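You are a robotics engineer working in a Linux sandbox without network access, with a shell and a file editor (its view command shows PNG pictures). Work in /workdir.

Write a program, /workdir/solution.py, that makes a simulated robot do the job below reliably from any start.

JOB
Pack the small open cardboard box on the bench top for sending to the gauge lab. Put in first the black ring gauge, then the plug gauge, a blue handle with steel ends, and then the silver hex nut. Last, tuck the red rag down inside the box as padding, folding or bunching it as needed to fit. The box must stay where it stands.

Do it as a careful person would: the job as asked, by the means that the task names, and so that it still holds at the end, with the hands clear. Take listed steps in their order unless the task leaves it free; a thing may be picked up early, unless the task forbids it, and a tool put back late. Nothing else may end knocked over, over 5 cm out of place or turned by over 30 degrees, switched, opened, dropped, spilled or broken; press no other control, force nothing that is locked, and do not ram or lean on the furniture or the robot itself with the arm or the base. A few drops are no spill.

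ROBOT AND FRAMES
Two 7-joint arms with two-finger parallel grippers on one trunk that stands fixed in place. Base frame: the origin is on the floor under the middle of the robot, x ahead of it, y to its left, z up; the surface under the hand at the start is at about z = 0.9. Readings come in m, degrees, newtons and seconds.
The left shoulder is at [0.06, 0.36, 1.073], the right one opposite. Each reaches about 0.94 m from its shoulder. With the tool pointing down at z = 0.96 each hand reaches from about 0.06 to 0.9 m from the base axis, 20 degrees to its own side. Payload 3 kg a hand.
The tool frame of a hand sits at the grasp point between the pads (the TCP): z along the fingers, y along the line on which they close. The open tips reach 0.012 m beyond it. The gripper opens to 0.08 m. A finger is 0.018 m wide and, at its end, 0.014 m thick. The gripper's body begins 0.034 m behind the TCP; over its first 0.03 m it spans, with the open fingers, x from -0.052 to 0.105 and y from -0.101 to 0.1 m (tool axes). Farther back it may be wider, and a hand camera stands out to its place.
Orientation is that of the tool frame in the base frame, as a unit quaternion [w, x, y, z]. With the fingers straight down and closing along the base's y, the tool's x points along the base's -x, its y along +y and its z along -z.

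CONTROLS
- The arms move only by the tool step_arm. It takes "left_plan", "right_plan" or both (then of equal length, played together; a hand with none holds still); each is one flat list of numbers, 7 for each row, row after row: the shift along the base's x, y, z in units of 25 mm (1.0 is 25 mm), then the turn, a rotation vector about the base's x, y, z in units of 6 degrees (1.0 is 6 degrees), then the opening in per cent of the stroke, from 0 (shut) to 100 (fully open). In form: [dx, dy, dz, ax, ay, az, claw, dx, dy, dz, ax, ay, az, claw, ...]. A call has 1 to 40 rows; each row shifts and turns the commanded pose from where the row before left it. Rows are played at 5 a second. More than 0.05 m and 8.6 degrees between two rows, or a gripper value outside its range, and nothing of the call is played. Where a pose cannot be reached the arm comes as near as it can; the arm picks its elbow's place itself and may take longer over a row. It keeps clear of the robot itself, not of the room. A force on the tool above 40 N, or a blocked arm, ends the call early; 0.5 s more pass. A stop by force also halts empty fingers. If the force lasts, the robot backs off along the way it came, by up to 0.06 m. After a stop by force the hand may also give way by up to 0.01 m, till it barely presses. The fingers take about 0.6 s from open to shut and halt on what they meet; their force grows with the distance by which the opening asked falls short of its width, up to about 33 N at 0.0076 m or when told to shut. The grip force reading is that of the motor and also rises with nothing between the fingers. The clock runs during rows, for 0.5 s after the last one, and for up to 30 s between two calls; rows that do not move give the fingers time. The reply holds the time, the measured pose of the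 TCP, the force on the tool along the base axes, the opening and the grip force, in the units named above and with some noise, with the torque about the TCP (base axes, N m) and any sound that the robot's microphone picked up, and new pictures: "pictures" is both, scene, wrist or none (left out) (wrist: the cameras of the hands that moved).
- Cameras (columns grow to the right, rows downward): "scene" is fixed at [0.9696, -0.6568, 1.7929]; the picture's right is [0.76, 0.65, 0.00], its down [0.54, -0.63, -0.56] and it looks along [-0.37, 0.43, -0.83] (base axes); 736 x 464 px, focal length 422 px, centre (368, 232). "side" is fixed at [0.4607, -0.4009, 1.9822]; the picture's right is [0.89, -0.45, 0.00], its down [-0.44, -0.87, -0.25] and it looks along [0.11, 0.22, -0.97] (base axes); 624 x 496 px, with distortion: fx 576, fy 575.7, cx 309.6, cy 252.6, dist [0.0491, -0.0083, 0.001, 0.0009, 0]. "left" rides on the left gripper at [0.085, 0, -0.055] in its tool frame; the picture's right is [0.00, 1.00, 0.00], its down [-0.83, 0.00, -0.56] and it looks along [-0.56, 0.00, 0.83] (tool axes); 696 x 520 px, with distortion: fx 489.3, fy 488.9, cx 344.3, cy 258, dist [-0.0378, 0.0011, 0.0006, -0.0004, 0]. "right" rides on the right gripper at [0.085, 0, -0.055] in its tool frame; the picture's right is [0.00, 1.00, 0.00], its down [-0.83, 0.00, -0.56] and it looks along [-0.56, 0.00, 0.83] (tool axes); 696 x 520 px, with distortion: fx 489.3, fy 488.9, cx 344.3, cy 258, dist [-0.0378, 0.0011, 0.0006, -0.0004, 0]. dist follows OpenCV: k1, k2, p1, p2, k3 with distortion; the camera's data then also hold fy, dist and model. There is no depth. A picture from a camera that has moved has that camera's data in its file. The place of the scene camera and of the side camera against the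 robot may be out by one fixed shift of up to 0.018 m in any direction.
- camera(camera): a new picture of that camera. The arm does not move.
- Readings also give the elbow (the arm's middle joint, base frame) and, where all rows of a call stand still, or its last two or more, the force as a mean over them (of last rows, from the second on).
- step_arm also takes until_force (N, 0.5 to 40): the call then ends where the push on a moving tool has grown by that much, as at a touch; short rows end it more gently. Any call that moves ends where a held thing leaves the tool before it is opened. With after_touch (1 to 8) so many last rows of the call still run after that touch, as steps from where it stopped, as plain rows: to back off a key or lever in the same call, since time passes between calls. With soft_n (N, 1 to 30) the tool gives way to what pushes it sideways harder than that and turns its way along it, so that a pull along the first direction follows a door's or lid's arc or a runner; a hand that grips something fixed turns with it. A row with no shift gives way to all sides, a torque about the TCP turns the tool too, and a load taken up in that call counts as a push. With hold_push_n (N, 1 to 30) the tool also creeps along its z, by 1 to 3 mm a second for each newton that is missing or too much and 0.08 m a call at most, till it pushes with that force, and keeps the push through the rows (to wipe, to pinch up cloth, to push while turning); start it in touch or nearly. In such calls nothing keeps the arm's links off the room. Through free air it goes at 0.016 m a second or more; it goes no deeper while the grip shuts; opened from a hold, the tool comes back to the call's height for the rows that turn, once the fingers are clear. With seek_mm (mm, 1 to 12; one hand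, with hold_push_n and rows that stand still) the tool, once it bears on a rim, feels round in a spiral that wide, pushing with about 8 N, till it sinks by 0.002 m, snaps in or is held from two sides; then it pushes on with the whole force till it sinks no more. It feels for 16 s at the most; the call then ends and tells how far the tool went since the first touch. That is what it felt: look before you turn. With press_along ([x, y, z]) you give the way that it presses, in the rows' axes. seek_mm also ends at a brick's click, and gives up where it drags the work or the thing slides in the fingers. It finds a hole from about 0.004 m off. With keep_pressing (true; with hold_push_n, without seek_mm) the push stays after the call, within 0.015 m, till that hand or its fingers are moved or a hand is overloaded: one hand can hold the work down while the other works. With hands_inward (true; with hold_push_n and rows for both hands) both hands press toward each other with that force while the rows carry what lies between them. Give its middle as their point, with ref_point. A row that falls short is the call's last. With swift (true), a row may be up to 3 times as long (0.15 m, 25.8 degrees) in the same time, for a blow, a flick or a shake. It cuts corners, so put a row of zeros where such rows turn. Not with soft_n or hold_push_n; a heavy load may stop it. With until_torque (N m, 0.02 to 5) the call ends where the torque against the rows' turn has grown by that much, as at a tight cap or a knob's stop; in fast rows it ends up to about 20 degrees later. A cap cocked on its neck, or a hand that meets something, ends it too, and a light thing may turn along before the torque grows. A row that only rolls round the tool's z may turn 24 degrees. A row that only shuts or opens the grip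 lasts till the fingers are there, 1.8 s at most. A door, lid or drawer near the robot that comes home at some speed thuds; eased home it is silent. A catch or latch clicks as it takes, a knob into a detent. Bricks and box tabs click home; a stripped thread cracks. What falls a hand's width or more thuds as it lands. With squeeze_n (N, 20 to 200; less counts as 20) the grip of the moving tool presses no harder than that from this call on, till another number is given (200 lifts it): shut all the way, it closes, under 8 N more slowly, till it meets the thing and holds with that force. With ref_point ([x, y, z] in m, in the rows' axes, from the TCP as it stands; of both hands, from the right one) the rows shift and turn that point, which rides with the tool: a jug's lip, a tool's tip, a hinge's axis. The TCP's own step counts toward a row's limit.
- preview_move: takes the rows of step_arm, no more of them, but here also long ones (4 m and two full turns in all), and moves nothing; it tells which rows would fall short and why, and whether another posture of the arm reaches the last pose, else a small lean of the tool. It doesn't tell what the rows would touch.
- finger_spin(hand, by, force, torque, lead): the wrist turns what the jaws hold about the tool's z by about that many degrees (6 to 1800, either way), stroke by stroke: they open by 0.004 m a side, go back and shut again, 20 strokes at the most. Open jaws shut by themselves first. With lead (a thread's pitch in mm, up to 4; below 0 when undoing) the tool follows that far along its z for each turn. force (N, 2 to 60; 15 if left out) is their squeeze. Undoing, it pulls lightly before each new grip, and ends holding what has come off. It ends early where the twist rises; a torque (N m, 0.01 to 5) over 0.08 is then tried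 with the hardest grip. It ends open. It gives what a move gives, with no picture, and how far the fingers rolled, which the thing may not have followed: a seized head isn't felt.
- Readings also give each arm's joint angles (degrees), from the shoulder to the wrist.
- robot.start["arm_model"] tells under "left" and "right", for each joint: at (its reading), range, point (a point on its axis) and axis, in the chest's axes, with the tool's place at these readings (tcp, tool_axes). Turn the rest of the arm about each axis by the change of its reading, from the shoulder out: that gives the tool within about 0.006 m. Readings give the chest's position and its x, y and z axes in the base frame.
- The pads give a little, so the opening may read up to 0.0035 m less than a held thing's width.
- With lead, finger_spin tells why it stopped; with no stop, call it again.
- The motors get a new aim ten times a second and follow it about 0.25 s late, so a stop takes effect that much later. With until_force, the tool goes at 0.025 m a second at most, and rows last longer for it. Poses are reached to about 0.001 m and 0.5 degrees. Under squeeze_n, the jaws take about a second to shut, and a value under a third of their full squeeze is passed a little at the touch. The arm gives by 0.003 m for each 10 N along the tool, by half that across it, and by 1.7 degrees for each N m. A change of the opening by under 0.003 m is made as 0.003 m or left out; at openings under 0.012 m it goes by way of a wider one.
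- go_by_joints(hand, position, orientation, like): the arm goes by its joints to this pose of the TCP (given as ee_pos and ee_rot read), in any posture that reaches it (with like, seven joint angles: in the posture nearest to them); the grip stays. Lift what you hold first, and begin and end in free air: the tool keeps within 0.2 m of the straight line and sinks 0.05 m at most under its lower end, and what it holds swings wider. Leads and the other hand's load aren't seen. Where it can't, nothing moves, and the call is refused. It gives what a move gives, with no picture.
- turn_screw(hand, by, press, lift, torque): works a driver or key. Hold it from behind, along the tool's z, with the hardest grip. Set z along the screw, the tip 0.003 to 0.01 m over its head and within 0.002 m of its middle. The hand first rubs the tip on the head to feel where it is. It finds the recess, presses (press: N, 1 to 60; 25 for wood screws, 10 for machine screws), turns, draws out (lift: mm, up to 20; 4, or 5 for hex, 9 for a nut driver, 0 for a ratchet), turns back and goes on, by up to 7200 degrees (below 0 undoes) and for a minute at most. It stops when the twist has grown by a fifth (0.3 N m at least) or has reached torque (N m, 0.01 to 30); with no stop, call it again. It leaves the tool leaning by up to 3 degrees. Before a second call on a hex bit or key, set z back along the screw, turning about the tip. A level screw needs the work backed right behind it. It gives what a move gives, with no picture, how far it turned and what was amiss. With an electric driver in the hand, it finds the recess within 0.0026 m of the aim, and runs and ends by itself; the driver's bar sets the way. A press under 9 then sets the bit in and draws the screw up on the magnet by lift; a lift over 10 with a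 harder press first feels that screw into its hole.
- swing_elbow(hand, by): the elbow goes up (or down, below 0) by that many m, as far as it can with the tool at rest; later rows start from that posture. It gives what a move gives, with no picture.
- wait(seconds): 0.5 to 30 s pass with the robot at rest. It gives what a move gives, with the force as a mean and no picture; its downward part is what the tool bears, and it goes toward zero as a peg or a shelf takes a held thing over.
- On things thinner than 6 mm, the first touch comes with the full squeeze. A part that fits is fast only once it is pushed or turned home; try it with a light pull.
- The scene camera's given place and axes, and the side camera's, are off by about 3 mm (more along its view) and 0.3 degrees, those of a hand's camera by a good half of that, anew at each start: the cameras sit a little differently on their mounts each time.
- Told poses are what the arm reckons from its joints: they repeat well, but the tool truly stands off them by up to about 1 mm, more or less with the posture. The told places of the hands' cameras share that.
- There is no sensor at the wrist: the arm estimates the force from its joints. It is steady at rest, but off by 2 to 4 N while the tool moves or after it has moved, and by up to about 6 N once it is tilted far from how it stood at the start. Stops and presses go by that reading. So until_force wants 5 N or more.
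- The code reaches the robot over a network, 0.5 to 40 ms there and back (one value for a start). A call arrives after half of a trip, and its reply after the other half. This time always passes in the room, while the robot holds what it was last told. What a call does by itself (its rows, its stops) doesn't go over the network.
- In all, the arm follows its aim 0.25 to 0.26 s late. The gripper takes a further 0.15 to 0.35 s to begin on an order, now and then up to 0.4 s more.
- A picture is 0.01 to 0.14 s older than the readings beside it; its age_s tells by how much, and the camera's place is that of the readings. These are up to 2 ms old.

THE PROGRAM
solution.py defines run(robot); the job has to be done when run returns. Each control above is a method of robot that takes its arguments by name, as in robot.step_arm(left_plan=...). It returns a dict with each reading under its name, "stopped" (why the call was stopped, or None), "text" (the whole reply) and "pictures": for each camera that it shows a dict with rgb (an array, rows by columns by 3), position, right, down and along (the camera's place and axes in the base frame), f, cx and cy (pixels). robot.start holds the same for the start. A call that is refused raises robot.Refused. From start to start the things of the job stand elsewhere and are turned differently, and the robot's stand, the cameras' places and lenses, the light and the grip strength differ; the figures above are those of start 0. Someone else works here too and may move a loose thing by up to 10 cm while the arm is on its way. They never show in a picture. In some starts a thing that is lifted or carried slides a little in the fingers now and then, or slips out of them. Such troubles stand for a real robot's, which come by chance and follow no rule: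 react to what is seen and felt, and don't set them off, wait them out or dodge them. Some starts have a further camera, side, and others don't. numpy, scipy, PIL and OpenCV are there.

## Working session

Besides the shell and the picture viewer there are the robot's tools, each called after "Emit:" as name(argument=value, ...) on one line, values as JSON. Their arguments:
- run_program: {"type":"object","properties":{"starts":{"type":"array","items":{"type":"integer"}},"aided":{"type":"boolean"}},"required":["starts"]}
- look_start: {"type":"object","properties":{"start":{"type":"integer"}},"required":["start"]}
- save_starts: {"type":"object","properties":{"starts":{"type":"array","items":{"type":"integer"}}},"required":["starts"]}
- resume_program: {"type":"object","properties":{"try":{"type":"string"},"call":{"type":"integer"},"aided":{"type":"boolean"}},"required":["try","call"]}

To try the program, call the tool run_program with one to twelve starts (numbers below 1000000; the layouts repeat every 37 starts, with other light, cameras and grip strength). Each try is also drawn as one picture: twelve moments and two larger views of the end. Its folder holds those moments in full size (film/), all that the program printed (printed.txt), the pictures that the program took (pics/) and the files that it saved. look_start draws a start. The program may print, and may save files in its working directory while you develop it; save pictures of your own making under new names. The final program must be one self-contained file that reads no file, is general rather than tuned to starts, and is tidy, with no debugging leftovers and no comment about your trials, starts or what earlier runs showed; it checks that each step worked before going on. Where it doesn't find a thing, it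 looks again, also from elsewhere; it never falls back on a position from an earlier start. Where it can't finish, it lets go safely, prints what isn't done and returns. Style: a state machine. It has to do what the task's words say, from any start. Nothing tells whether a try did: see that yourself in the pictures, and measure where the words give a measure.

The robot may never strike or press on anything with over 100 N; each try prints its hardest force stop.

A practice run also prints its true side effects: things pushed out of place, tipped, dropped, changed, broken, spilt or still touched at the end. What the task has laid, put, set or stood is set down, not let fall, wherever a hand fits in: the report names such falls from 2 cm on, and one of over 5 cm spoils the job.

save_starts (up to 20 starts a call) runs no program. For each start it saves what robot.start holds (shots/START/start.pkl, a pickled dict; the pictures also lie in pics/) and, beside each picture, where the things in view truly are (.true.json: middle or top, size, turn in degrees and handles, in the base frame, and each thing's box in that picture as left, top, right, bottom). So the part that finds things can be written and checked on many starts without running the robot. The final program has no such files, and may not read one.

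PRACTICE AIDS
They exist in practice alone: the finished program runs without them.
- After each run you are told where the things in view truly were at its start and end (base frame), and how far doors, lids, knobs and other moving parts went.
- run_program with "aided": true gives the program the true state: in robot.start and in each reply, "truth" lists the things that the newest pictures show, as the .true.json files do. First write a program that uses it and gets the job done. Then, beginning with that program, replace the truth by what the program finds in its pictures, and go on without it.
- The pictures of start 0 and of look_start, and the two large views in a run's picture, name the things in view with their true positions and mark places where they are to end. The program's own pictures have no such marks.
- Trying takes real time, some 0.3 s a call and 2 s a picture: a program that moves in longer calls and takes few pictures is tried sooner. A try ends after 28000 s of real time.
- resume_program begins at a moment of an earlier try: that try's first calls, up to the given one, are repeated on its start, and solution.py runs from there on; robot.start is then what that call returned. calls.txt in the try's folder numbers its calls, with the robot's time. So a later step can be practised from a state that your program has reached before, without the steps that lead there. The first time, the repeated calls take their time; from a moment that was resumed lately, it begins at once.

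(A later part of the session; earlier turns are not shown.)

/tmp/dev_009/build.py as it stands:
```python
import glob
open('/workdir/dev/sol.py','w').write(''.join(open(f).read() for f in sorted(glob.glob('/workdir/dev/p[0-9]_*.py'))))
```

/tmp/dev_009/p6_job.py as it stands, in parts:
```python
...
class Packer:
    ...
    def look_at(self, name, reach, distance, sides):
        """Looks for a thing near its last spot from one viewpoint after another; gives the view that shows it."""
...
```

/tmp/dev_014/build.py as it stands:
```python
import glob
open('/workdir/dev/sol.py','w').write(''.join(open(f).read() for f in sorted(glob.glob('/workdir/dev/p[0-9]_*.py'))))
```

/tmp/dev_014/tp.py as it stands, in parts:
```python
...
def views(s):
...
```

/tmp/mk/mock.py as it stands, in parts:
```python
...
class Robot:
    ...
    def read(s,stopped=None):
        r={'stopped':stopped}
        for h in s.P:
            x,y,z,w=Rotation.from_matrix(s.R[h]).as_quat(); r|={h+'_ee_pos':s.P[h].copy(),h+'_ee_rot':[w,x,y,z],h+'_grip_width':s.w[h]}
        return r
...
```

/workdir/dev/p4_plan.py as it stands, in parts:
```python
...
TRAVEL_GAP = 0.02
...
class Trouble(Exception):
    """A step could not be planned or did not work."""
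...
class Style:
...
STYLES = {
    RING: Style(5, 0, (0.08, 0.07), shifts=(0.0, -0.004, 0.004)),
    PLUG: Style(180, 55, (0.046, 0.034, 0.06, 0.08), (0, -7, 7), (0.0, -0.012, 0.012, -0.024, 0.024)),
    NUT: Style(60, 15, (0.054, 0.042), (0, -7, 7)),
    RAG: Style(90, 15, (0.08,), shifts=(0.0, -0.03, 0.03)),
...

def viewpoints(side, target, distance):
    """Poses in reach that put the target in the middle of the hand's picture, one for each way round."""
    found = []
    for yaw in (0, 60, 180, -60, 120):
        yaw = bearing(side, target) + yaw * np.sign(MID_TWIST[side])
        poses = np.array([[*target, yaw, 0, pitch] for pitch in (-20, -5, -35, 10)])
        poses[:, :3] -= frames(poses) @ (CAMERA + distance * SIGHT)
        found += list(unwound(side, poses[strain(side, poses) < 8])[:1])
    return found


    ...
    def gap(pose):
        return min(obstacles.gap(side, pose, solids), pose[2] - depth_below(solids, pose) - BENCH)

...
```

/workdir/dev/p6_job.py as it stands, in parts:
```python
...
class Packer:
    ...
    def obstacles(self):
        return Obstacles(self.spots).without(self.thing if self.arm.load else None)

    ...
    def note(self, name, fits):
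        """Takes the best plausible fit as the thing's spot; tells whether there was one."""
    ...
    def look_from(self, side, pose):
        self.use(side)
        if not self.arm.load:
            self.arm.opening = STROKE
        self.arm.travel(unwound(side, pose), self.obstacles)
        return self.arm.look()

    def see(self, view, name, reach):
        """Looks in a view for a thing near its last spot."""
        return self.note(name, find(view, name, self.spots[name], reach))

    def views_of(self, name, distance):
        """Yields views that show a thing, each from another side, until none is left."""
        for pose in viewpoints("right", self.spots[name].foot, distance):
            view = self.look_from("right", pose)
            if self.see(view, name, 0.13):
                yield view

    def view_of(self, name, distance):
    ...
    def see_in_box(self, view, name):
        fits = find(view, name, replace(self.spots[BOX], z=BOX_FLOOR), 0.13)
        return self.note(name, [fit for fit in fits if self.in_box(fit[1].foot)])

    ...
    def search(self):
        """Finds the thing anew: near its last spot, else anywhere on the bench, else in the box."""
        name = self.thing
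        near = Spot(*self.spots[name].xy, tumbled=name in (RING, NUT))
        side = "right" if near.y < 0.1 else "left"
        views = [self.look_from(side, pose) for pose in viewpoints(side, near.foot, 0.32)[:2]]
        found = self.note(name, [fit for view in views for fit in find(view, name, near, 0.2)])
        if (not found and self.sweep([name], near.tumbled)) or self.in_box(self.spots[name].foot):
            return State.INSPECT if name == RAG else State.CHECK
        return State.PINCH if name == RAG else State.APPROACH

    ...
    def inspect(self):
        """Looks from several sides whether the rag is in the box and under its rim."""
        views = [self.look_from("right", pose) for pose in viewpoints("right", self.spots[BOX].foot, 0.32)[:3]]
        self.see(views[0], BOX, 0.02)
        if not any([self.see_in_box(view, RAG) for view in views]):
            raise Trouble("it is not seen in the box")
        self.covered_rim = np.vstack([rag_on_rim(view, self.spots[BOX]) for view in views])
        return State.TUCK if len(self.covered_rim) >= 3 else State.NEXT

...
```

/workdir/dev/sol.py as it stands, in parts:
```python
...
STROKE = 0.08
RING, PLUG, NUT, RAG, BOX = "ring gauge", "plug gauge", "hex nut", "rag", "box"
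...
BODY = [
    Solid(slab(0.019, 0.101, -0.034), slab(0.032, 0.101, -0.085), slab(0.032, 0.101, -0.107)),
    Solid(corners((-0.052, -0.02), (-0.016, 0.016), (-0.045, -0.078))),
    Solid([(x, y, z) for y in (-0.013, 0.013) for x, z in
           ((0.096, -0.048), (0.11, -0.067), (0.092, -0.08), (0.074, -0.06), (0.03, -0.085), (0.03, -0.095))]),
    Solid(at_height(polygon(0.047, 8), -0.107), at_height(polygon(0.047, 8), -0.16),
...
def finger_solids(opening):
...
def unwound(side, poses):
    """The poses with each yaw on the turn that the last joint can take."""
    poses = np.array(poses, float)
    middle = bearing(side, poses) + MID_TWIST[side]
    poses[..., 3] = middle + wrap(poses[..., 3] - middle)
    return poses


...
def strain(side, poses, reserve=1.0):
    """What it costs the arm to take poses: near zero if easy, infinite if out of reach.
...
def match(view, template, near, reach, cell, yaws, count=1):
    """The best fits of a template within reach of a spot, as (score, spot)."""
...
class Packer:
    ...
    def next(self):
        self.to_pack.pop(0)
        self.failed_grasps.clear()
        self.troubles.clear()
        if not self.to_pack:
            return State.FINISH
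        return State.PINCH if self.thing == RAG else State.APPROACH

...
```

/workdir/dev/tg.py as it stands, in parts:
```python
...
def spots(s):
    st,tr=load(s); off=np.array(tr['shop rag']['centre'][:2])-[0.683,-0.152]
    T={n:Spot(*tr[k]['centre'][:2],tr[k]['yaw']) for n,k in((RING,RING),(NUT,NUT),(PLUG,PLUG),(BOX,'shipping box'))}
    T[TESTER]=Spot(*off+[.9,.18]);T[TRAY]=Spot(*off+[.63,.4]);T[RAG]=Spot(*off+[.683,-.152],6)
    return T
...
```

```bash
cd /workdir; cat solution.py; grep -E "^    (34|35|36|49|50|51) " runs/023_start11/log.txt | sed 's/ q \[.*\] el//' | cut -c1-150; echo; cat > dev/slips.py <<'E'
import glob,re,sys
for f in sorted(glob.glob('/workdir/runs/'+sys.argv[1]+'*/log.txt')):
    L=open(f).read().splitlines(); st=None; t0=None; prev=None
    for i,l in enumerate(L):
        if l[:1].isupper(): st=l.split(' cpu')[0]
        m=re.match(r'\s+\d+ ([\d.]+) ([rl]) (\d+) .*?\[([-\d., ]+)\] F .* w ([\d.]+)',l)
        if not m: continue
        t=float(m[1]); w=float(m[5])
        if st.startswith('GRASP') and m[3]=='3' and 'until' not in l and w>.01: t0=t; w0=w
        if t0 and ('left the tool' in l or (w<.005 and 'rag' not in st and prev and prev>.012)):
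            nxt=next((x for x in L[i:] if 'TRUTH '+st.split("'")[1] in x),'')
            print(f.split('/')[3],st,'dt %.1f'%(t-t0),'w0',w0,m[4],'->',nxt.split('->')[-1][:34]); t0=None
        prev=w
E
python dev/slips.py 0
```

```text
import sys; sys.path.insert(0,'/workdir/dev')
from wrap import run
    34 103.4 r 3  [0.6704, 0.044, 0.9302] F [0.3, -1.5, 1.5] w 0.0614 -0.08 
    35 104.7 r 4  [0.6711, 0.0438, 0.9658] F [-0.6, -0.2, -2.5] w 0.0614 -0.08 
    36 106.8 r 32  [0.6722, -0.0219, 0.9745] F [-0.6, 1.3, 0.6] w 0.0 -0.08 stopped in row 5 (right hand): the held thing left the tool; the commanded
    49 126.3 r 3  [0.6942, 0.0685, 0.9155] F [0.3, 2.3, 1.1] w 0.0585 -0.06 
    50 127.7 r 4  [0.6959, 0.0689, 0.9496] F [-0.5, -1.1, -0.2] w 0.0077 -0.06 stopped in row 4 (right hand): the held thing left the tool; the comman
    51 128.8 r 3  [0.6957, 0.069, 0.9495] F [-0.4, -0.6, 0.5] w 0.0 -0.06 

008_start4 CARRY ['hex nut'] dt 3.4 w0 0.0302 0.5983, -0.1975, 0.9661 ->  [0.595, -0.166, 0.907] 66.0 0  
008_start5 GRASP ['plug gauge'] dt 1.5 w0 0.021 0.6581, 0.0218, 0.9505 ->  [0.679, 0.046, 0.91] -31.0 120  
010_start2 DRAG ['plug gauge'] dt 36.5 w0 0.0587 0.8252, -0.082, 0.9914 ->  [0.916, -0.042, 0.91] -52.0 60  
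010_start8 GRASP ['ring gauge'] dt 1.6 w0 0.0584 0.6805, -0.003, 0.9501 ->  [0.725, -0.514, 1.01] -9.0 14  
013_start39 NUDGE ['plug gauge'] dt 28.2 w0 0.0587 0.8677, -0.1393, 0.9921 ->  [0.894, -0.047, 0.91] -90.0 0  
014_start11 CARRY ['ring gauge'] dt 3.4 w0 0.0585 0.6412, -0.1792, 0.967 ->  [0.63, -0.129, 0.91] -85.0 0  
014_start17 CARRY ['ring gauge'] dt 5.7 w0 0.058 0.6758, -0.3102, 1.0139 ->  [0.685, -0.289, 0.911] 158.0 2  
014_start17 CARRY ['plug gauge'] dt 5.6 w0 0.0205 0.7301, -0.116, 0.9645 ->  [0.729, -0.07, 0.91] -4.0 120  
014_start18 GRASP ['plug gauge'] dt 1.5 w0 0.0209 0.7546, 0.0717, 0.9504 ->  [0.77, 0.049, 0.91] 48.0 180  
014_start18 CARRY ['plug gauge'] dt 5.8 w0 0.0207 0.669, 0.0197, 0.9505 ->  [0.64, 0.047, 0.91] 50.0 0  
014_start19 GRASP ['ring gauge'] dt 1.5 w0 0.0585 0.74, 0.0795, 0.9511 ->  [0.742, 0.079, 0.91] -121.0 0  
020_start149 CARRY ['ring gauge'] dt 3.8 w0 0.0581 0.7413, -0.0535, 0.9452 ->  [0.778, -0.015, 0.91] -117.0 0  
020_start149 CARRY ['hex nut'] dt 5.8 w0 0.0299 0.7343, -0.2791, 0.9861 ->  [0.73, -0.225, 0.909] 5.0 1  
020_start153 CARRY ['ring gauge'] dt 3.4 w0 0.0586 0.7882, 0.0533, 0.9665 ->  [0.844, 0.066, 0.91] 170.0 0  
020_start153 GRASP ['ring gauge'] dt 1.3 w0 0.0586 0.6792, -0.0016, 0.9495 ->  [0.76, -0.632, 1.01] 162.0 15  
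020_start153 CARRY ['hex nut'] dt 8.1 w0 0.03 0.7443, -0.4773, 1.0124 ->  [0.772, -0.44, 0.916] 112.0 90  
021_start153 CARRY ['ring gauge'] dt 3.0 w0 0.0583 0.8218, 0.073, 0.9677 ->  [0.871, 0.093, 0.91] 177.0 0  
021_start153 CARRY ['ring gauge'] dt 2.8 w0 0.0583 0.8093, 0.0679, 0.9599 ->  [0.856, 0.091, 0.91] 179.0 0  Traceback (most recent call last):
  File "/workdir/dev/slips.py", line 9, in <module>
    if st.startswith('GRASP') and m[3]=='3' and 'until' not in l and w>.01: t0=t; w0=w
       ^^^^^^^^^^^^^
AttributeError: 'NoneType' object has no attribute 'startswith'
```

```bash
cd /workdir/dev; sed -i "s/st=None; t0=None/st=''; t0=None/" slips.py; python - <<'E'
def sub(f,a,b,c=1):
    s=open(f).read(); assert s.count(a)>=1,(f,a); open(f,'w').write(s.replace(a,b,c))
sub('p6_job.py','''        found = self.note(name, [fit for view''','''        for other in self.to_pack[1:-1]:
            self.see(views[0], other, 0.12)
        found = self.note(name, [fit for view''')
E
python build.py; (timeout 560 python mock.py 200 260 > /tmp/m1.txt &  timeout 560 python mock.py 260 320 > /tmp/m2.txt; wait); cat /tmp/m1.txt /tmp/m2.txt | wc -l; cat /tmp/m1.txt /tmp/m2.txt | grep "FAIL\|\[" | cut -c1-260
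```

```text
85
215 FAIL 14 t3 ['', '                                                                  ~^^^^^^', '             ~~~~~^^^', '    def g(self): STATE[:]=n,self.thing; SEQ.append(n[:3]); return f(self)', '    self.see(views[0], other, 0.12)', '    state = getattr(s
```

```bash
cd /workdir/dev; python mock.py 215 2>&1 | tail -3 | cut -c1-700
```

```text
sur app gra rec sea app gra car set che nex app nud sea
['ring gauge: it is no longer where it was', 'CRASH  1017, in run', '    state = getattr(self, state.name.lower())()', '  File "/workdir/dev/mock.py", line 90, in g', '    def g(self): STATE[:]=n,self.thing; SEQ.append(n[:3]); return f(self)', '                                                                  ~^^^^^^', '  File "/workdir/dev/sol.py", line 1171, in search', '    self.see(views[0], other, 0.12)', '             ~~~~~^^^', 'IndexError: list index out of range', '']
{'run-out tester': (np.float64(1.0), np.float64(0.08), 0), 'parts tray': (np.float64(0.73), np.float64(0.3), 0), 'rag': (np.float64(0.783), np.float64(-0.252), 96), 'box': (np.float64(0.732), np.float64(-0.56), 28), 'plug gauge': (np.float64(0.895), np.float64(0.018), 111), 'hex nut': (np.float64(0.632), np.float64(-0.006), 35), 'ring gauge': (np.float64(0.756), np.float64(-0.519), -59)}
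```

```bash
cd /workdir/dev; python - <<'E'
def sub(f,a,b,c=1):
    s=open(f).read(); assert s.count(a)>=1,(f,a); open(f,'w').write(s.replace(a,b,c))
f='p4_plan.py'
sub(f,'''def viewpoints(side, target, distance):
    """Poses in reach that put the target in the middle of the hand's picture, one for each way round."""
    found = []
''','''def viewpoints(side, target, distance, obstacles):
    """Free poses in reach that put the target in the middle of the hand's picture, one for each way round."""
    found, solids = [], BODY + finger_solids(STROKE)
''')
sub(f,'for pitch in (-20, -5, -35, 10)])','for pitch in (-20, -5, -35, 10, -50)])')
sub(f,'''        found += list(unwound(side, poses[strain(side, poses) < 8])[:1])
''','''        poses = unwound(side, poses[strain(side, poses) < 8])
        found += [pose for pose in poses if obstacles.gap(side, pose, solids) > TRAVEL_GAP][:1]
''')
f='p6_job.py'
sub(f,'''    def see(self, view, name, reach):''','''    def look_at(self, spot, distance, sides=("right",)):
        """Yields views of a spot, each from another side, until none is left."""
        for side in sides:
            for pose in viewpoints(side, spot.foot, distance, self.obstacles):
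                yield self.look_from(side, pose)

    def see(self, view, name, reach):''')
sub(f,'''        """Yields views that show a thing, each from another side, until none is left."""
        for pose in viewpoints("right", self.spots[name].foot, distance):
            view = self.look_from("right", pose)
            if self.see(view, name, 0.13):
                yield view
''','''        """Yields those views of a thing's spot that show it."""
        return (view for view in self.look_at(self.spots[name], distance) if self.see(view, name, 0.13))
''')
sub(f,'''        side = "right" if near.y < 0.1 else "left"
        views = [self.look_from(side, pose) for pose in viewpoints(side, near.foot, 0.32)[:2]]
        for other in self.to_pack[1:-1]:
            self.see(views[0], other, 0.12)
''','''        sides = ("right", "left") if near.y < 0.1 else ("left", "right")
        views = list(itertools.islice(self.look_at(near, 0.32, sides), 2))
        for view, other in itertools.product(views[:1], self.to_pack[1:-1]):
            self.see(view, other, 0.12)
''')
sub(f,'''        views = [self.look_from("right", pose) for pose in viewpoints("right", self.spots[BOX].foot, 0.32)[:3]]
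        self.see(views[0], BOX, 0.02)
        if not any([self.see_in_box(view, RAG) for view in views]):
            raise Trouble("it is not seen in the box")
''','''        views = list(itertools.islice(self.look_at(self.spots[BOX], 0.32), 3))
        if not any(self.see_in_box(view, RAG) for view in views):
            raise Trouble("it is not seen in the box")
        self.see(views[0], BOX, 0.02)
''')
E
python build.py; python mock.py 215 216; (timeout 530 python mock.py 320 380 > /tmp/m1.txt &  timeout 530 python mock.py 380 440 > /tmp/m2.txt; wait); cat /tmp/m1.txt /tmp/m2.txt | wc -l; cat /tmp/m1.txt /tmp/m2.txt | grep "FAIL\|\[" | cut -c1-260
```

```text
215 ok 35 t10 
92
328 FAIL 53 t17 ['hex nut: no hand can take it where it lies', 'not packed: hex nut, rag']
351 FAIL 21 t3 ['not packed: ring gauge, plug gauge, hex nut, rag', 'ring gauge: no hand can take it where it lies']
```

```bash
cd /workdir/dev; for s in 328 351; do python mock.py $s | tail -3 | sed 's/np.float64//g' | cut -c1-420 | sed -n '1p;3p'; done
```

```text
sur app gra car set app gra car set che nex app gra car set rec sea app gra car set rec sea app gra car set che nex app gra rec sea app rec sea app rec sea app rec sea app rec sea app rec sea app rec sea app fin
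{'run-out tester': ((0.9), (0.08), 0), 'parts tray': ((0.63), (0.3), 0), 'rag': ((0.683), (-0.252), 96), 'box': ((0.655), (-0.565), 241), 'hex nut': ((0.896), (-0.129), 252), 'ring gauge': ((0.694), (-0.539), 150), 'plug gauge': ((0.63), (-0.605), -30)}
sur app rec sea app rec sea app rec sea app rec sea app rec sea app rec sea app fin
{'run-out tester': ((0.95), (0.13), 0), 'parts tray': ((0.68), (0.35), 0), 'rag': ((0.733), (-0.202), 96), 'box': ((0.701), (-0.512), 198), 'ring gauge': ((0.919), (-0.071), 50), 'plug gauge': ((0.668), (-0.04), 80), 'hex nut': ((0.845), (-0.014), 242)}
```

```bash
cd /workdir/dev; (timeout 250 python stress.py r 1 300 | tail -1 & timeout 250 python stress.py n 1 300 | tail -1; wait); sed -i 's/RING: Style(5, 0, (0.08, 0.07), shifts=(0.0, -0.004, 0.004)),/RING: Style(5, 0, (0.08, 0.07), shifts=(0.0, -0.005, 0.005, -0.011, 0.011)),/; s/NUT: Style(60, 15, (0.054, 0.042), (0, -7, 7)),/NUT: Style(60, 15, (0.054, 0.042), (0, -7, 7), (0.0, -0.007, 0.007)),/' p4_plan.py; python build.py; (timeout 250 python stress.py r 1 300 | tail -4 & timeout 250 python stress.py n 1 300 | tail -4; wait);  python mock.py 351 352; python mock.py 328 329
```

```text
hex nut none 0.01 >150 0.01 >100 0.016666666666666666
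ring gauge none 0.0 >150 0.0 >100 0.0
[ 0.05 -0.05] [0.868 0.015] 54 R 0.917 None t0.5
[0.05 0.  ] [0.865 0.018] 86 R 0.920 None t0.5
hex nut none 0.006666666666666667 >150 0.006666666666666667 >100 0.006666666666666667
ring gauge none 0.0 >150 0.0 >100 0.0
351 ok 54 t14 ['HIT grasp ring gauge FAST', 'HIT recover ring gauge FAST']
328 ok 48 t18 
```

```bash
cd /workdir; cp -r dev /tmp/dev_024; cat solution.py
```

```text
import sys; sys.path.insert(0,'/workdir/dev')
from wrap import run
```

Emit:
run_program(starts=[113,116,117,119,123,124,125,127,128,129], aided=true)

```text
start 113: the program ran to its end; ended at 341 s after 133 calls; force stops 0; side effects: none; picture: runs/024_start113/film.png
truly, at the start (base frame, m): ring gauge middle [0.681, 0.078, 0.91], turned -86.0 degrees; shipping box middle [0.778, -0.514, 0.935], turned 86.0 degrees; plug gauge middle [0.904, -0.048, 0.91], turned -81.0 degrees; hex nut middle [0.825, 0.017, 0.907], turned 49.0 degrees; shop rag middle [0.733, -0.202, 0.901], its own corners [[0.62, -0.113, 0.901], [0.642, -0.309, 0.901], [0.839, -0.288, 0.901], [0.817, -0.092, 0.901]], 100% lying open; shaft middle [0.682, 0.266, 0.915], turned -91.0 degrees; shaft middle [0.678, 0.323, 0.915], turned -90.0 degrees; parts tray middle [0.68, 0.35, 0.912], turned -90.0 degrees; shaft middle [0.679, 0.377, 0.915], turned -90.0 degrees; run-out tester front roller middle [0.95, 0.13, 0.97], turned to 0.0 degrees (shut 0.0, open 360.0); run-out tester dial plunger middle [0.998, 0.13, 0.993], slid to -0.0 (shut 0.0, open 0.006); run-out tester crank middle [0.951, -0.029, 0.98], turned to 0.0 degrees (shut 0.0, open 360.0); shaft middle [0.68, 0.433, 0.915], turned -90.0 degrees; run-out tester rear roller middle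 [0.99, 0.13, 0.97], turned to 0.0 degrees (shut 0.0, open 360.0)
truly, at the end (base frame, m): ring gauge middle [0.75, -0.555, 0.914], turned -170.0 degrees; shipping box middle [0.778, -0.514, 0.935], turned 86.0 degrees; plug gauge middle [0.776, -0.465, 0.914], turned 176.0 degrees; hex nut middle [0.802, -0.553, 0.911], turned 178.0 degrees; shop rag middle [0.789, -0.513, 0.923], its own corners [[0.751, -0.411, 0.905], [0.724, -0.594, 0.922], [0.758, -0.602, 0.906], [0.758, -0.428, 0.906]], 54% lying open; shaft middle [0.68, 0.433, 0.915], turned -90.0 degrees; shaft middle [0.679, 0.377, 0.915], turned -90.0 degrees; shaft middle [0.678, 0.323, 0.915], turned -90.0 degrees; parts tray middle [0.68, 0.35, 0.912], turned -90.0 degrees; shaft middle [0.682, 0.266, 0.915], turned -91.0 degrees
truly, parts that move: run-out tester front roller turns from 0 (shut) to 360 (open) degrees: 0 at the start, -0.1 to 0 on the way, -0.1 at the end; run-out tester dial plunger slides from 0 (shut) to 6 (open) mm: -0 at the start, -0 to -0 on the way, -0 at the end; run-out tester crank turns from 0 (shut) to 360 (open) degrees: 0 at the start, -0.1 to 0 on the way, -0.1 at the end; run-out tester rear roller turns from 0 (shut) to 360 (open) degrees: 0 at the start, -0.1 to 0 on the way, -0.1 at the end; wipes drawer slides from 0 (shut) to 368 (open) mm: -0 at the start, -0 to -0 on the way, -0 at the end; crack tester sprung tail contact slides from 0 (shut) to 7 (open) mm: 0 at the start, 0 to 0 on the way, 0 at the end
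['plug gauge: it is no longer where it was'] rag top 0.949 cpu 46

start 116: the program ran to its end; ended at 465 s after 178 calls; force stops 0; side effects: none; picture: runs/024_start116/film.png
truly, at the start (base frame, m): ring gauge middle [0.905, 0.101, 0.91], turned 175.0 degrees; shipping box middle [0.724, -0.603, 0.935], turned 169.0 degrees; plug gauge middle [0.753, 0.108, 0.91], turned -26.0 degrees; hex nut middle [0.874, 0.226, 0.907], turned -107.0 degrees; shop rag middle [0.783, -0.252, 0.901], its own corners [[0.67, -0.163, 0.901], [0.692, -0.359, 0.901], [0.889, -0.338, 0.901], [0.867, -0.142, 0.901]], 100% lying open; shaft middle [0.732, 0.216, 0.915], turned -91.0 degrees; shaft middle [0.728, 0.273, 0.915], turned -90.0 degrees
truly, at the end (base frame, m): ring gauge middle [0.76, -0.632, 0.914], turned 172.0 degrees; shipping box middle [0.724, -0.603, 0.935], turned 169.0 degrees; plug gauge middle [0.665, -0.595, 0.914], turned -101.0 degrees; hex nut middle [0.77, -0.572, 0.911], turned 26.0 degrees; shop rag middle [0.733, -0.586, 0.923], its own corners [[0.825, -0.63, 0.907], [0.674, -0.585, 0.905], [0.649, -0.605, 0.905], [0.804, -0.652, 0.919]], 49% lying open; shaft middle [0.73, 0.383, 0.915], turned -90.0 degrees; shaft middle [0.729, 0.327, 0.915], turned -90.0 degrees; parts tray middle [0.73, 0.3, 0.912], turned -90.0 degrees; shaft middle [0.728, 0.273, 0.915], turned -90.0 degrees
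truly, parts that move: run-out tester crank turns from 0 (shut) to 360 (open) degrees: 0 at the start, 0 to 0 on the way, 0 at the end; run-out tester front roller turns from 0 (shut) to 360 (open) degrees: 0 at the start, 0 to 0 on the way, 0 at the end; run-out tester dial plunger slides from 0 (shut) to 6 (open) mm: -0 at the start, -0 to -0 on the way, -0 at the end; run-out tester rear roller turns from 0 (shut) to 360 (open) degrees: 0 at the start, 0 to 0 on the way, 0 at the end; wipes drawer slides from 0 (shut) to 368 (open) mm: -0 at the start, -0 to -0 on the way, -0 at the end; roughness tester trace button slides from 0 (shut) to 5 (open) mm: -0 at the start, -0 to -0 on the way, -0 at the end; roughness tester power switch turns from 0 (shut) to 70 (open) degrees: 0 at the start, 0 to 0 on the way, 0 at the end; crack tester power switch turns from 0 (shut) to 70 (open) degrees: -0 at the start, -0 to -0 on the way, -0 at the end
['ring gauge: the left hand was stopped on its way (stopped in row 8 (le', 'ring gauge: it is not between the fingers', 'hex nut: the right hand was stopped on its way (stopped in row 12 (rig'] rag top 0.958 cpu 51

start 117: the program ran to its end; ended at 366 s after 135 calls; force stops 0; side effects: none; picture: runs/024_start117/film.png
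truly, at the start (base frame, m): ring gauge middle [0.796, 0.184, 0.91], turned 112.0 degrees; shipping box middle [0.684, -0.453, 0.935], turned 76.0 degrees; plug gauge middle [0.908, 0.04, 0.91], turned 137.0 degrees; hex nut middle [0.638, -0.016, 0.907], turned 55.0 degrees; shop rag middle [0.782, -0.152, 0.901], its own corners [[0.67, -0.063, 0.901], [0.692, -0.259, 0.901], [0.889, -0.238, 0.901], [0.867, -0.042, 0.901]], 100% lying open
truly, at the end (base frame, m): ring gauge middle [0.653, -0.489, 0.914], turned -2.0 degrees; shipping box middle [0.684, -0.453, 0.935], turned 76.0 degrees; plug gauge middle [0.691, -0.401, 0.914], turned 168.0 degrees; hex nut middle [0.713, -0.494, 0.911], turned 163.0 degrees; shop rag middle [0.696, -0.455, 0.921], its own corners [[0.673, -0.349, 0.905], [0.621, -0.527, 0.922], [0.648, -0.541, 0.909], [0.673, -0.363, 0.907]], 55% lying open; shaft middle [0.729, 0.427, 0.915], turned -90.0 degrees; shaft middle [0.73, 0.483, 0.915], turned -90.0 degrees; shaft middle [0.728, 0.373, 0.915], turned -90.0 degrees; parts tray middle [0.73, 0.4, 0.912], turned -90.0 degrees; shaft middle [0.732, 0.316, 0.915], turned -91.0 degrees
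truly, parts that move: run-out tester crank turns from 0 (shut) to 360 (open) degrees: 0 at the start, 0 to 0 on the way, 0 at the end; run-out tester front roller turns from 0 (shut) to 360 (open) degrees: 0 at the start, 0 to 0 on the way, 0 at the end; run-out tester dial plunger slides from 0 (shut) to 6 (open) mm: -0 at the start, -0 to -0 on the way, -0 at the end; run-out tester rear roller turns from 0 (shut) to 360 (open) degrees: 0 at the start, 0 to 0 on the way, 0 at the end; wipes drawer slides from 0 (shut) to 368 (open) mm: -0 at the start, -0 to -0 on the way, -0 at the end; roughness tester trace button slides from 0 (shut) to 5 (open) mm: -0 at the start, -0 to -0 on the way, -0 at the end
['ring gauge: the left hand was stopped on its way (stopped in row 11 (l', 'plug gauge: the left hand was stopped on its way (stopped in row 4 (le'] rag top 0.939 cpu 47

start 119: the program ran to its end; ended at 354 s after 146 calls; force stops 0; side effects: none; picture: runs/024_start119/film.png
truly, at the start (base frame, m): ring gauge middle [0.82, 0.069, 0.91], turned -5.0 degrees; shipping box middle [0.687, -0.49, 0.935], turned -1.0 degrees; plug gauge middle [0.942, -0.197, 0.91], turned -116.0 degrees; hex nut middle [0.64, 0.131, 0.907], turned -58.0 degrees; shop rag middle [0.782, -0.252, 0.901], its own corners [[0.67, -0.163, 0.901], [0.692, -0.359, 0.901], [0.889, -0.338, 0.901], [0.867, -0.142, 0.901]], 100% lying open; shaft middle [0.732, 0.216, 0.915], turned -91.0 degrees; shaft middle [0.728, 0.273, 0.915], turned -90.0 degrees; parts tray middle [0.73, 0.3, 0.912], turned -90.0 degrees; shaft middle [0.729, 0.327, 0.915], turned -90.0 degrees; shaft middle [0.73, 0.383, 0.915], turned -90.0 degrees
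truly, at the end (base frame, m): ring gauge middle [0.642, -0.468, 0.914], turned 101.0 degrees; shipping box middle [0.687, -0.49, 0.935], turned -1.0 degrees; plug gauge middle [0.736, -0.494, 0.914], turned -92.0 degrees; hex nut middle [0.651, -0.526, 0.911], turned -28.0 degrees; shop rag middle [0.69, -0.507, 0.922], its own corners [[0.792, -0.473, 0.905], [0.615, -0.437, 0.925], [0.6, -0.484, 0.907], [0.767, -0.471, 0.908]], 54% lying open; shaft middle [0.73, 0.383, 0.915], turned -90.0 degrees; shaft middle [0.729, 0.327, 0.915], turned -90.0 degrees; parts tray middle [0.73, 0.3, 0.912], turned -90.0 degrees
truly, parts that move: run-out tester crank turns from 0 (shut) to 360 (open) degrees: 0 at the start, 0 to 0 on the way, 0 at the end; run-out tester front roller turns from 0 (shut) to 360 (open) degrees: 0 at the start, 0 to 0 on the way, 0 at the end; run-out tester dial plunger slides from 0 (shut) to 6 (open) mm: -0 at the start, -0 to -0 on the way, -0 at the end; run-out tester rear roller turns from 0 (shut) to 360 (open) degrees: 0 at the start, 0 to 0 on the way, 0 at the end; wipes drawer slides from 0 (shut) to 368 (open) mm: -0 at the start, -0 to -0 on the way, -0 at the end; roughness tester trace button slides from 0 (shut) to 5 (open) mm: -0 at the start, -0 to -0 on the way, -0 at the end
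['ring gauge: the right hand was stopped on its way (stopped in row 9 (r', 'ring gauge: the right hand was stopped on its way (stopped in row 19 (', 'hex nut: the right hand was stopped on its way (stopped in row 1 (righ'] rag top 0.948 cpu 50

start 123: the program ran to its end; ended at 346 s after 152 calls; force stops 0; side effects: none; picture: runs/024_start123/film.png
truly, at the start (base frame, m): ring gauge middle [0.673, 0.074, 0.91], turned 111.0 degrees; shipping box middle [0.631, -0.491, 0.935], turned 2.0 degrees; plug gauge middle [0.898, -0.212, 0.91], turned -146.0 degrees; hex nut middle [0.857, 0.063, 0.907], turned 110.0 degrees; shop rag middle [0.733, -0.202, 0.901], its own corners [[0.62, -0.113, 0.901], [0.642, -0.309, 0.901], [0.839, -0.288, 0.901], [0.817, -0.092, 0.901]], 100% lying open; shaft middle [0.682, 0.266, 0.915], turned -91.0 degrees; shaft middle [0.678, 0.323, 0.915], turned -90.0 degrees; run-out tester front roller middle [0.95, 0.13, 0.97], turned to 0.0 degrees (shut 0.0, open 360.0); run-out tester crank middle [0.951, -0.029, 0.98], turned to 0.0 degrees (shut 0.0, open 360.0); parts tray middle [0.68, 0.35, 0.912], turned -90.0 degrees; shaft middle [0.679, 0.377, 0.915], turned -90.0 degrees; run-out tester dial plunger middle [0.998, 0.13, 0.993], slid to -0.0 (shut 0.0, open 0.006); run-out tester rear roller middle [0.99, 0.13, 0.97], turned to 0.0 degrees (shut 0.0, open 360.0)
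truly, at the end (base frame, m): ring gauge middle [0.584, -0.472, 0.914], turned -59.0 degrees; shipping box middle [0.631, -0.491, 0.935], turned 2.0 degrees; plug gauge middle [0.679, -0.494, 0.914], turned -88.0 degrees; hex nut middle [0.596, -0.528, 0.911], turned 153.0 degrees; shop rag middle [0.629, -0.51, 0.921], its own corners [[0.724, -0.45, 0.905], [0.539, -0.461, 0.923], [0.528, -0.512, 0.905], [0.702, -0.456, 0.914]], 54% lying open; shaft middle [0.68, 0.433, 0.915], turned -90.0 degrees; shaft middle [0.679, 0.377, 0.915], turned -90.0 degrees; shaft middle [0.678, 0.323, 0.915], turned -90.0 degrees; parts tray middle [0.68, 0.35, 0.912], turned -90.0 degrees; shaft middle [0.682, 0.266, 0.915], turned -91.0 degrees
truly, parts that move: run-out tester front roller turns from 0 (shut) to 360 (open) degrees: 0 at the start, 0 to 0 on the way, 0 at the end; run-out tester crank turns from 0 (shut) to 360 (open) degrees: 0 at the start, 0 to 0 on the way, 0 at the end; run-out tester dial plunger slides from 0 (shut) to 6 (open) mm: -0 at the start, -0 to -0 on the way, -0 at the end; run-out tester rear roller turns from 0 (shut) to 360 (open) degrees: 0 at the start, 0 to 0 on the way, 0 at the end; roughness tester trace button slides from 0 (shut) to 5 (open) mm: -0 at the start, -0 to -0 on the way, -0 at the end
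['ring gauge: it is no longer where it was', 'plug gauge: it is not between the fingers', 'hex nut: it is not between the fingers'] rag top 0.943 cpu 46

start 124: the program ran to its end; ended at 323 s after 126 calls; force stops 0; side effects: none; picture: runs/024_start124/film.png
truly, at the start (base frame, m): ring gauge middle [0.668, 0.025, 0.91], turned 159.0 degrees; shipping box middle [0.77, -0.46, 0.935], turned 78.0 degrees; plug gauge middle [0.787, 0.049, 0.91], turned -49.0 degrees; hex nut middle [0.862, 0.158, 0.907], turned 36.0 degrees; shop rag middle [0.733, -0.202, 0.901], its own corners [[0.62, -0.113, 0.901], [0.642, -0.309, 0.901], [0.839, -0.288, 0.901], [0.817, -0.092, 0.901]], 100% lying open; shaft middle [0.682, 0.266, 0.915], turned -91.0 degrees; shaft middle [0.678, 0.323, 0.915], turned -90.0 degrees; parts tray middle [0.68, 0.35, 0.912], turned -90.0 degrees; shaft middle [0.679, 0.377, 0.915], turned -90.0 degrees; shaft middle [0.68, 0.433, 0.915], turned -90.0 degrees
truly, at the end (base frame, m): ring gauge middle [0.737, -0.497, 0.914], turned 69.0 degrees; shipping box middle [0.77, -0.46, 0.935], turned 78.0 degrees; plug gauge middle [0.774, -0.409, 0.914], turned 169.0 degrees; hex nut middle [0.791, -0.502, 0.911], turned 111.0 degrees; shop rag middle [0.782, -0.463, 0.921], its own corners [[0.75, -0.36, 0.905], [0.714, -0.54, 0.921], [0.739, -0.552, 0.908], [0.753, -0.372, 0.908]], 56% lying open; shaft middle [0.68, 0.433, 0.915], turned -90.0 degrees; shaft middle [0.679, 0.377, 0.915], turned -90.0 degrees; shaft middle [0.678, 0.323, 0.915], turned -90.0 degrees; parts tray middle [0.68, 0.35, 0.912], turned -90.0 degrees; shaft middle [0.682, 0.266, 0.915], turned -91.0 degrees
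truly, parts that move: run-out tester crank turns from 0 (shut) to 360 (open) degrees: 0 at the start, 0 to 0 on the way, 0 at the end; run-out tester front roller turns from 0 (shut) to 360 (open) degrees: 0 at the start, 0 to 0 on the way, 0 at the end; run-out tester dial plunger slides from 0 (shut) to 6 (open) mm: -0 at the start, -0 to -0 on the way, -0 at the end; run-out tester rear roller turns from 0 (shut) to 360 (open) degrees: 0 at the start, 0 to 0 on the way, 0 at the end; wipes drawer slides from 0 (shut) to 368 (open) mm: -0 at the start, -0 to -0 on the way, -0 at the end; roughness tester trace button slides from 0 (shut) to 5 (open) mm: -0 at the start, -0 to -0 on the way, -0 at the end; roughness tester power switch turns from 0 (shut) to 70 (open) degrees: 0 at the start, 0 to 0 on the way, 0 at the end
['ring gauge: it is no longer where it was', 'plug gauge: the left hand was stopped on its way (stopped in row 1 (le'] rag top 0.939 cpu 43

start 125: the program ran to its end; ended at 273 s after 98 calls; force stops 0; side effects: none; picture: runs/024_start125/film.png
truly, at the start (base frame, m): ring gauge middle [0.651, 0.107, 0.91], turned 97.0 degrees; shipping box middle [0.734, -0.485, 0.935], turned -5.0 degrees; plug gauge middle [0.86, 0.002, 0.91], turned -51.0 degrees; hex nut middle [0.729, -0.036, 0.907], turned -149.0 degrees; shop rag middle [0.733, -0.202, 0.901], its own corners [[0.62, -0.113, 0.901], [0.642, -0.309, 0.901], [0.839, -0.288, 0.901], [0.817, -0.092, 0.901]], 100% lying open; shaft middle [0.682, 0.266, 0.915], turned -91.0 degrees; shaft middle [0.678, 0.323, 0.915], turned -90.0 degrees; parts tray middle [0.68, 0.35, 0.912], turned -90.0 degrees; shaft middle [0.679, 0.377, 0.915], turned -90.0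 degrees; shaft middle [0.68, 0.433, 0.915], turned -90.0 degrees; run-out tester front roller middle [0.95, 0.13, 0.97], turned to 0.0 degrees (shut 0.0, open 360.0)
truly, at the end (base frame, m): ring gauge middle [0.774, -0.51, 0.914], turned 98.0 degrees; shipping box middle [0.734, -0.485, 0.935], turned -5.0 degrees; plug gauge middle [0.684, -0.485, 0.914], turned -95.0 degrees; hex nut middle [0.769, -0.451, 0.911], turned 23.0 degrees; shop rag middle [0.736, -0.469, 0.922], its own corners [[0.825, -0.521, 0.909], [0.652, -0.499, 0.905], [0.649, -0.495, 0.905], [0.817, -0.525, 0.926]], 50% lying open; shaft middle [0.679, 0.377, 0.915], turned -90.0 degrees; shaft middle [0.678, 0.323, 0.915], turned -90.0 degrees; parts tray middle [0.68, 0.35, 0.912], turned -90.0 degrees; shaft middle [0.682, 0.266, 0.915], turned -91.0 degrees
truly, parts that move: run-out tester front roller turns from 0 (shut) to 360 (open) degrees: 0 at the start, 0 to 0 on the way, 0 at the end; run-out tester crank turns from 0 (shut) to 360 (open) degrees: 0 at the start, 0 to 0 on the way, 0 at the end; run-out tester dial plunger slides from 0 (shut) to 6 (open) mm: -0 at the start, -0 to -0 on the way, -0 at the end; run-out tester rear roller turns from 0 (shut) to 360 (open) degrees: 0 at the start, 0 to 0 on the way, 0 at the end; wipes drawer slides from 0 (shut) to 368 (open) mm: -0 at the start, -0 to -0 on the way, -0 at the end; crack tester sprung tail contact slides from 0 (shut) to 7 (open) mm: 0 at the start, 0 to 0 on the way, 0 at the end; crack tester clamp lever turns from 0 (shut) to 60 (open) degrees: 0 at the start, 0 to 0 on the way, 0 at the end; crack tester power switch turns from 0 (shut) to 70 (open) degrees: -0 at the start, -0 to -0 on the way, -0 at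 the end
[] rag top 0.947 cpu 42

start 127: the program ran to its end; ended at 370 s after 153 calls; force stops 0; side effects: none; picture: runs/024_start127/film.png
truly, at the start (base frame, m): ring gauge middle [0.903, -0.037, 0.91], turned 17.0 degrees; shipping box middle [0.674, -0.459, 0.935], turned 146.0 degrees; plug gauge middle [0.852, 0.127, 0.91], turned -56.0 degrees; hex nut middle [0.596, -0.069, 0.907], turned 148.0 degrees; shop rag middle [0.733, -0.202, 0.901], its own corners [[0.62, -0.113, 0.901], [0.642, -0.309, 0.901], [0.839, -0.288, 0.901], [0.817, -0.092, 0.901]], 100% lying open
truly, at the end (base frame, m): ring gauge middle [0.625, -0.452, 0.914], turned -23.0 degrees; shipping box middle [0.674, -0.459, 0.935], turned 146.0 degrees; plug gauge middle [0.71, -0.49, 0.914], turned -124.0 degrees; hex nut middle [0.658, -0.401, 0.911], turned 125.0 degrees; shop rag middle [0.663, -0.447, 0.925], its own corners [[0.65, -0.522, 0.907], [0.656, -0.419, 0.914], [0.587, -0.405, 0.905], [0.652, -0.515, 0.929]], 35% lying open; shaft middle [0.68, 0.433, 0.915], turned -90.0 degrees; shaft middle [0.679, 0.377, 0.915], turned -90.0 degrees; shaft middle [0.678, 0.323, 0.915], turned -90.0 degrees; parts tray middle [0.68, 0.35, 0.912], turned -90.0 degrees; shaft middle [0.682, 0.266, 0.915], turned -91.0 degrees
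truly, parts that move: run-out tester crank turns from 0 (shut) to 360 (open) degrees: 0 at the start, 0 to 0 on the way, 0 at the end; run-out tester front roller turns from 0 (shut) to 360 (open) degrees: 0 at the start, 0 to 0 on the way, 0 at the end; run-out tester dial plunger slides from 0 (shut) to 6 (open) mm: -0 at the start, -0 to -0 on the way, -0 at the end; run-out tester rear roller turns from 0 (shut) to 360 (open) degrees: 0 at the start, 0 to 0 on the way, 0 at the end; wipes drawer slides from 0 (shut) to 368 (open) mm: -0 at the start, -0 to -0 on the way, -0 at the end; roughness tester trace button slides from 0 (shut) to 5 (open) mm: -0 at the start, -0 to -0 on the way, -0 at the end; roughness tester power switch turns from 0 (shut) to 70 (open) degrees: 0 at the start, 0 to 0 on the way, 0 at the end
['ring gauge: it is not between the fingers', 'plug gauge: it is no longer where it was', 'plug gauge: the right hand was stopped on its way (stopped in row 9 (r'] rag top 0.958 cpu 53

start 128: the program ran to its end; ended at 281 s after 109 calls; force stops 0; side effects: none; picture: runs/024_start128/film.png
truly, at the start (base frame, m): ring gauge middle [0.636, 0.001, 0.91], turned -149.0 degrees; shipping box middle [0.736, -0.458, 0.935], turned 60.0 degrees; plug gauge middle [0.958, -0.154, 0.91], turned -5.0 degrees; hex nut middle [0.851, 0.013, 0.907], turned 125.0 degrees; shop rag middle [0.783, -0.202, 0.901], its own corners [[0.67, -0.113, 0.901], [0.692, -0.309, 0.901], [0.889, -0.288, 0.901], [0.867, -0.092, 0.901]], 100% lying open; shaft middle [0.732, 0.266, 0.915], turned -91.0 degrees; shaft middle [0.728, 0.323, 0.915], turned -90.0 degrees; parts tray middle [0.73, 0.35, 0.912], turned -90.0 degrees;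 shaft middle [0.729, 0.377, 0.915], turned -90.0 degrees; shaft middle [0.73, 0.433, 0.915], turned -90.0 degrees; run-out tester front roller middle [1.0, 0.13, 0.97], turned to 0.0 degrees (shut 0.0, open 360.0)
truly, at the end (base frame, m): ring gauge middle [0.695, -0.483, 0.914], turned 105.0 degrees; shipping box middle [0.736, -0.458, 0.935], turned 60.0 degrees; plug gauge middle [0.765, -0.413, 0.914], turned -28.0 degrees; hex nut middle [0.751, -0.503, 0.911], turned -149.0 degrees; shop rag middle [0.747, -0.466, 0.923], its own corners [[0.743, -0.357, 0.905], [0.662, -0.522, 0.916], [0.694, -0.55, 0.905], [0.745, -0.373, 0.912]], 53% lying open; shaft middle [0.73, 0.433, 0.915], turned -90.0 degrees; shaft middle [0.729, 0.377, 0.915], turned -90.0 degrees; shaft middle [0.728, 0.323, 0.915], turned -90.0 degrees; parts tray middle [0.73, 0.35, 0.912], turned -90.0 degrees
truly, parts that move: run-out tester front roller turns from 0 (shut) to 360 (open) degrees: 0 at the start, 0 to 0 on the way, 0 at the end; run-out tester crank turns from 0 (shut) to 360 (open) degrees: 0 at the start, 0 to 0 on the way, 0 at the end; run-out tester dial plunger slides from 0 (shut) to 6 (open) mm: -0 at the start, -0 to -0 on the way, -0 at the end; run-out tester rear roller turns from 0 (shut) to 360 (open) degrees: 0 at the start, 0 to 0 on the way, 0 at the end; wipes drawer slides from 0 (shut) to 368 (open) mm: -0 at the start, -0 to -0 on the way, -0 at the end; crack tester clamp lever turns from 0 (shut) to 60 (open) degrees: 0 at the start, 0 to 0 on the way, 0 at the end; crack tester sprung tail contact slides from 0 (shut) to 7 (open) mm: 0 at the start, 0 to 0 on the way, 0 at the end; crack tester tail quill slides from 0 (shut) to 44 (open) mm: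 0 at the start, 0 to 0 on the way, 0 at the end
[] rag top 0.947 cpu 47

start 129: the program ran to its end; ended at 295 s after 112 calls; force stops 0; side effects: none; picture: runs/024_start129/film.png
truly, at the start (base frame, m): ring gauge middle [0.911, -0.037, 0.91], turned 109.0 degrees; shipping box middle [0.66, -0.477, 0.935], turned -171.0 degrees; plug gauge middle [0.766, 0.08, 0.91], turned 33.0 degrees; hex nut middle [0.816, 0.255, 0.907], turned -38.0 degrees; shop rag middle [0.733, -0.152, 0.901], its own corners [[0.62, -0.063, 0.901], [0.642, -0.259, 0.901], [0.839, -0.238, 0.901], [0.817, -0.042, 0.901]], 100% lying open; shaft middle [0.682, 0.316, 0.915], turned -91.0 degrees; shaft middle [0.678, 0.373, 0.915], turned -90.0 degrees
truly, at the end (base frame, m): ring gauge middle [0.612, -0.463, 0.914], turned -31.0 degrees; shipping box middle [0.66, -0.477, 0.935], turned -171.0 degrees; plug gauge middle [0.701, -0.466, 0.914], turned 98.0 degrees; hex nut middle [0.632, -0.52, 0.911], turned -23.0 degrees; shop rag middle [0.661, -0.493, 0.924], its own corners [[0.725, -0.459, 0.905], [0.571, -0.443, 0.923], [0.571, -0.516, 0.905], [0.719, -0.448, 0.909]], 48% lying open; shaft middle [0.679, 0.427, 0.915], turned -90.0 degrees; shaft middle [0.68, 0.483, 0.915], turned -90.0 degrees; shaft middle [0.678, 0.373, 0.915], turned -90.0 degrees; parts tray middle [0.68, 0.4, 0.912], turned -90.0 degrees; shaft middle [0.682, 0.316, 0.915], turned -91.0 degrees
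truly, parts that move: run-out tester crank turns from 0 (shut) to 360 (open) degrees: 0 at the start, 0 to 0 on the way, 0 at the end; run-out tester front roller turns from 0 (shut) to 360 (open) degrees: 0 at the start, 0 to 0 on the way, 0 at the end; run-out tester dial plunger slides from 0 (shut) to 6 (open) mm: -0 at the start, -0 to -0 on the way, -0 at the end; run-out tester rear roller turns from 0 (shut) to 360 (open) degrees: 0 at the start, 0 to 0 on the way, 0 at the end; crack tester clamp lever turns from 0 (shut) to 60 (open) degrees: 0 at the start, 0 to 0 on the way, 0 at the end; wipes drawer slides from 0 (shut) to 368 (open) mm: -0 at the start, -0 to -0 on the way, -0 at the end; crack tester sprung tail contact slides from 0 (shut) to 7 (open) mm: 0 at the start, 0 to 0 on the way, 0 at the end; crack tester power switch turns from 0 (shut) to 70 (open) degrees: -0 at the start, -0 to -0 on the way, -0 at the end
[] rag top 0.955 cpu 41
```

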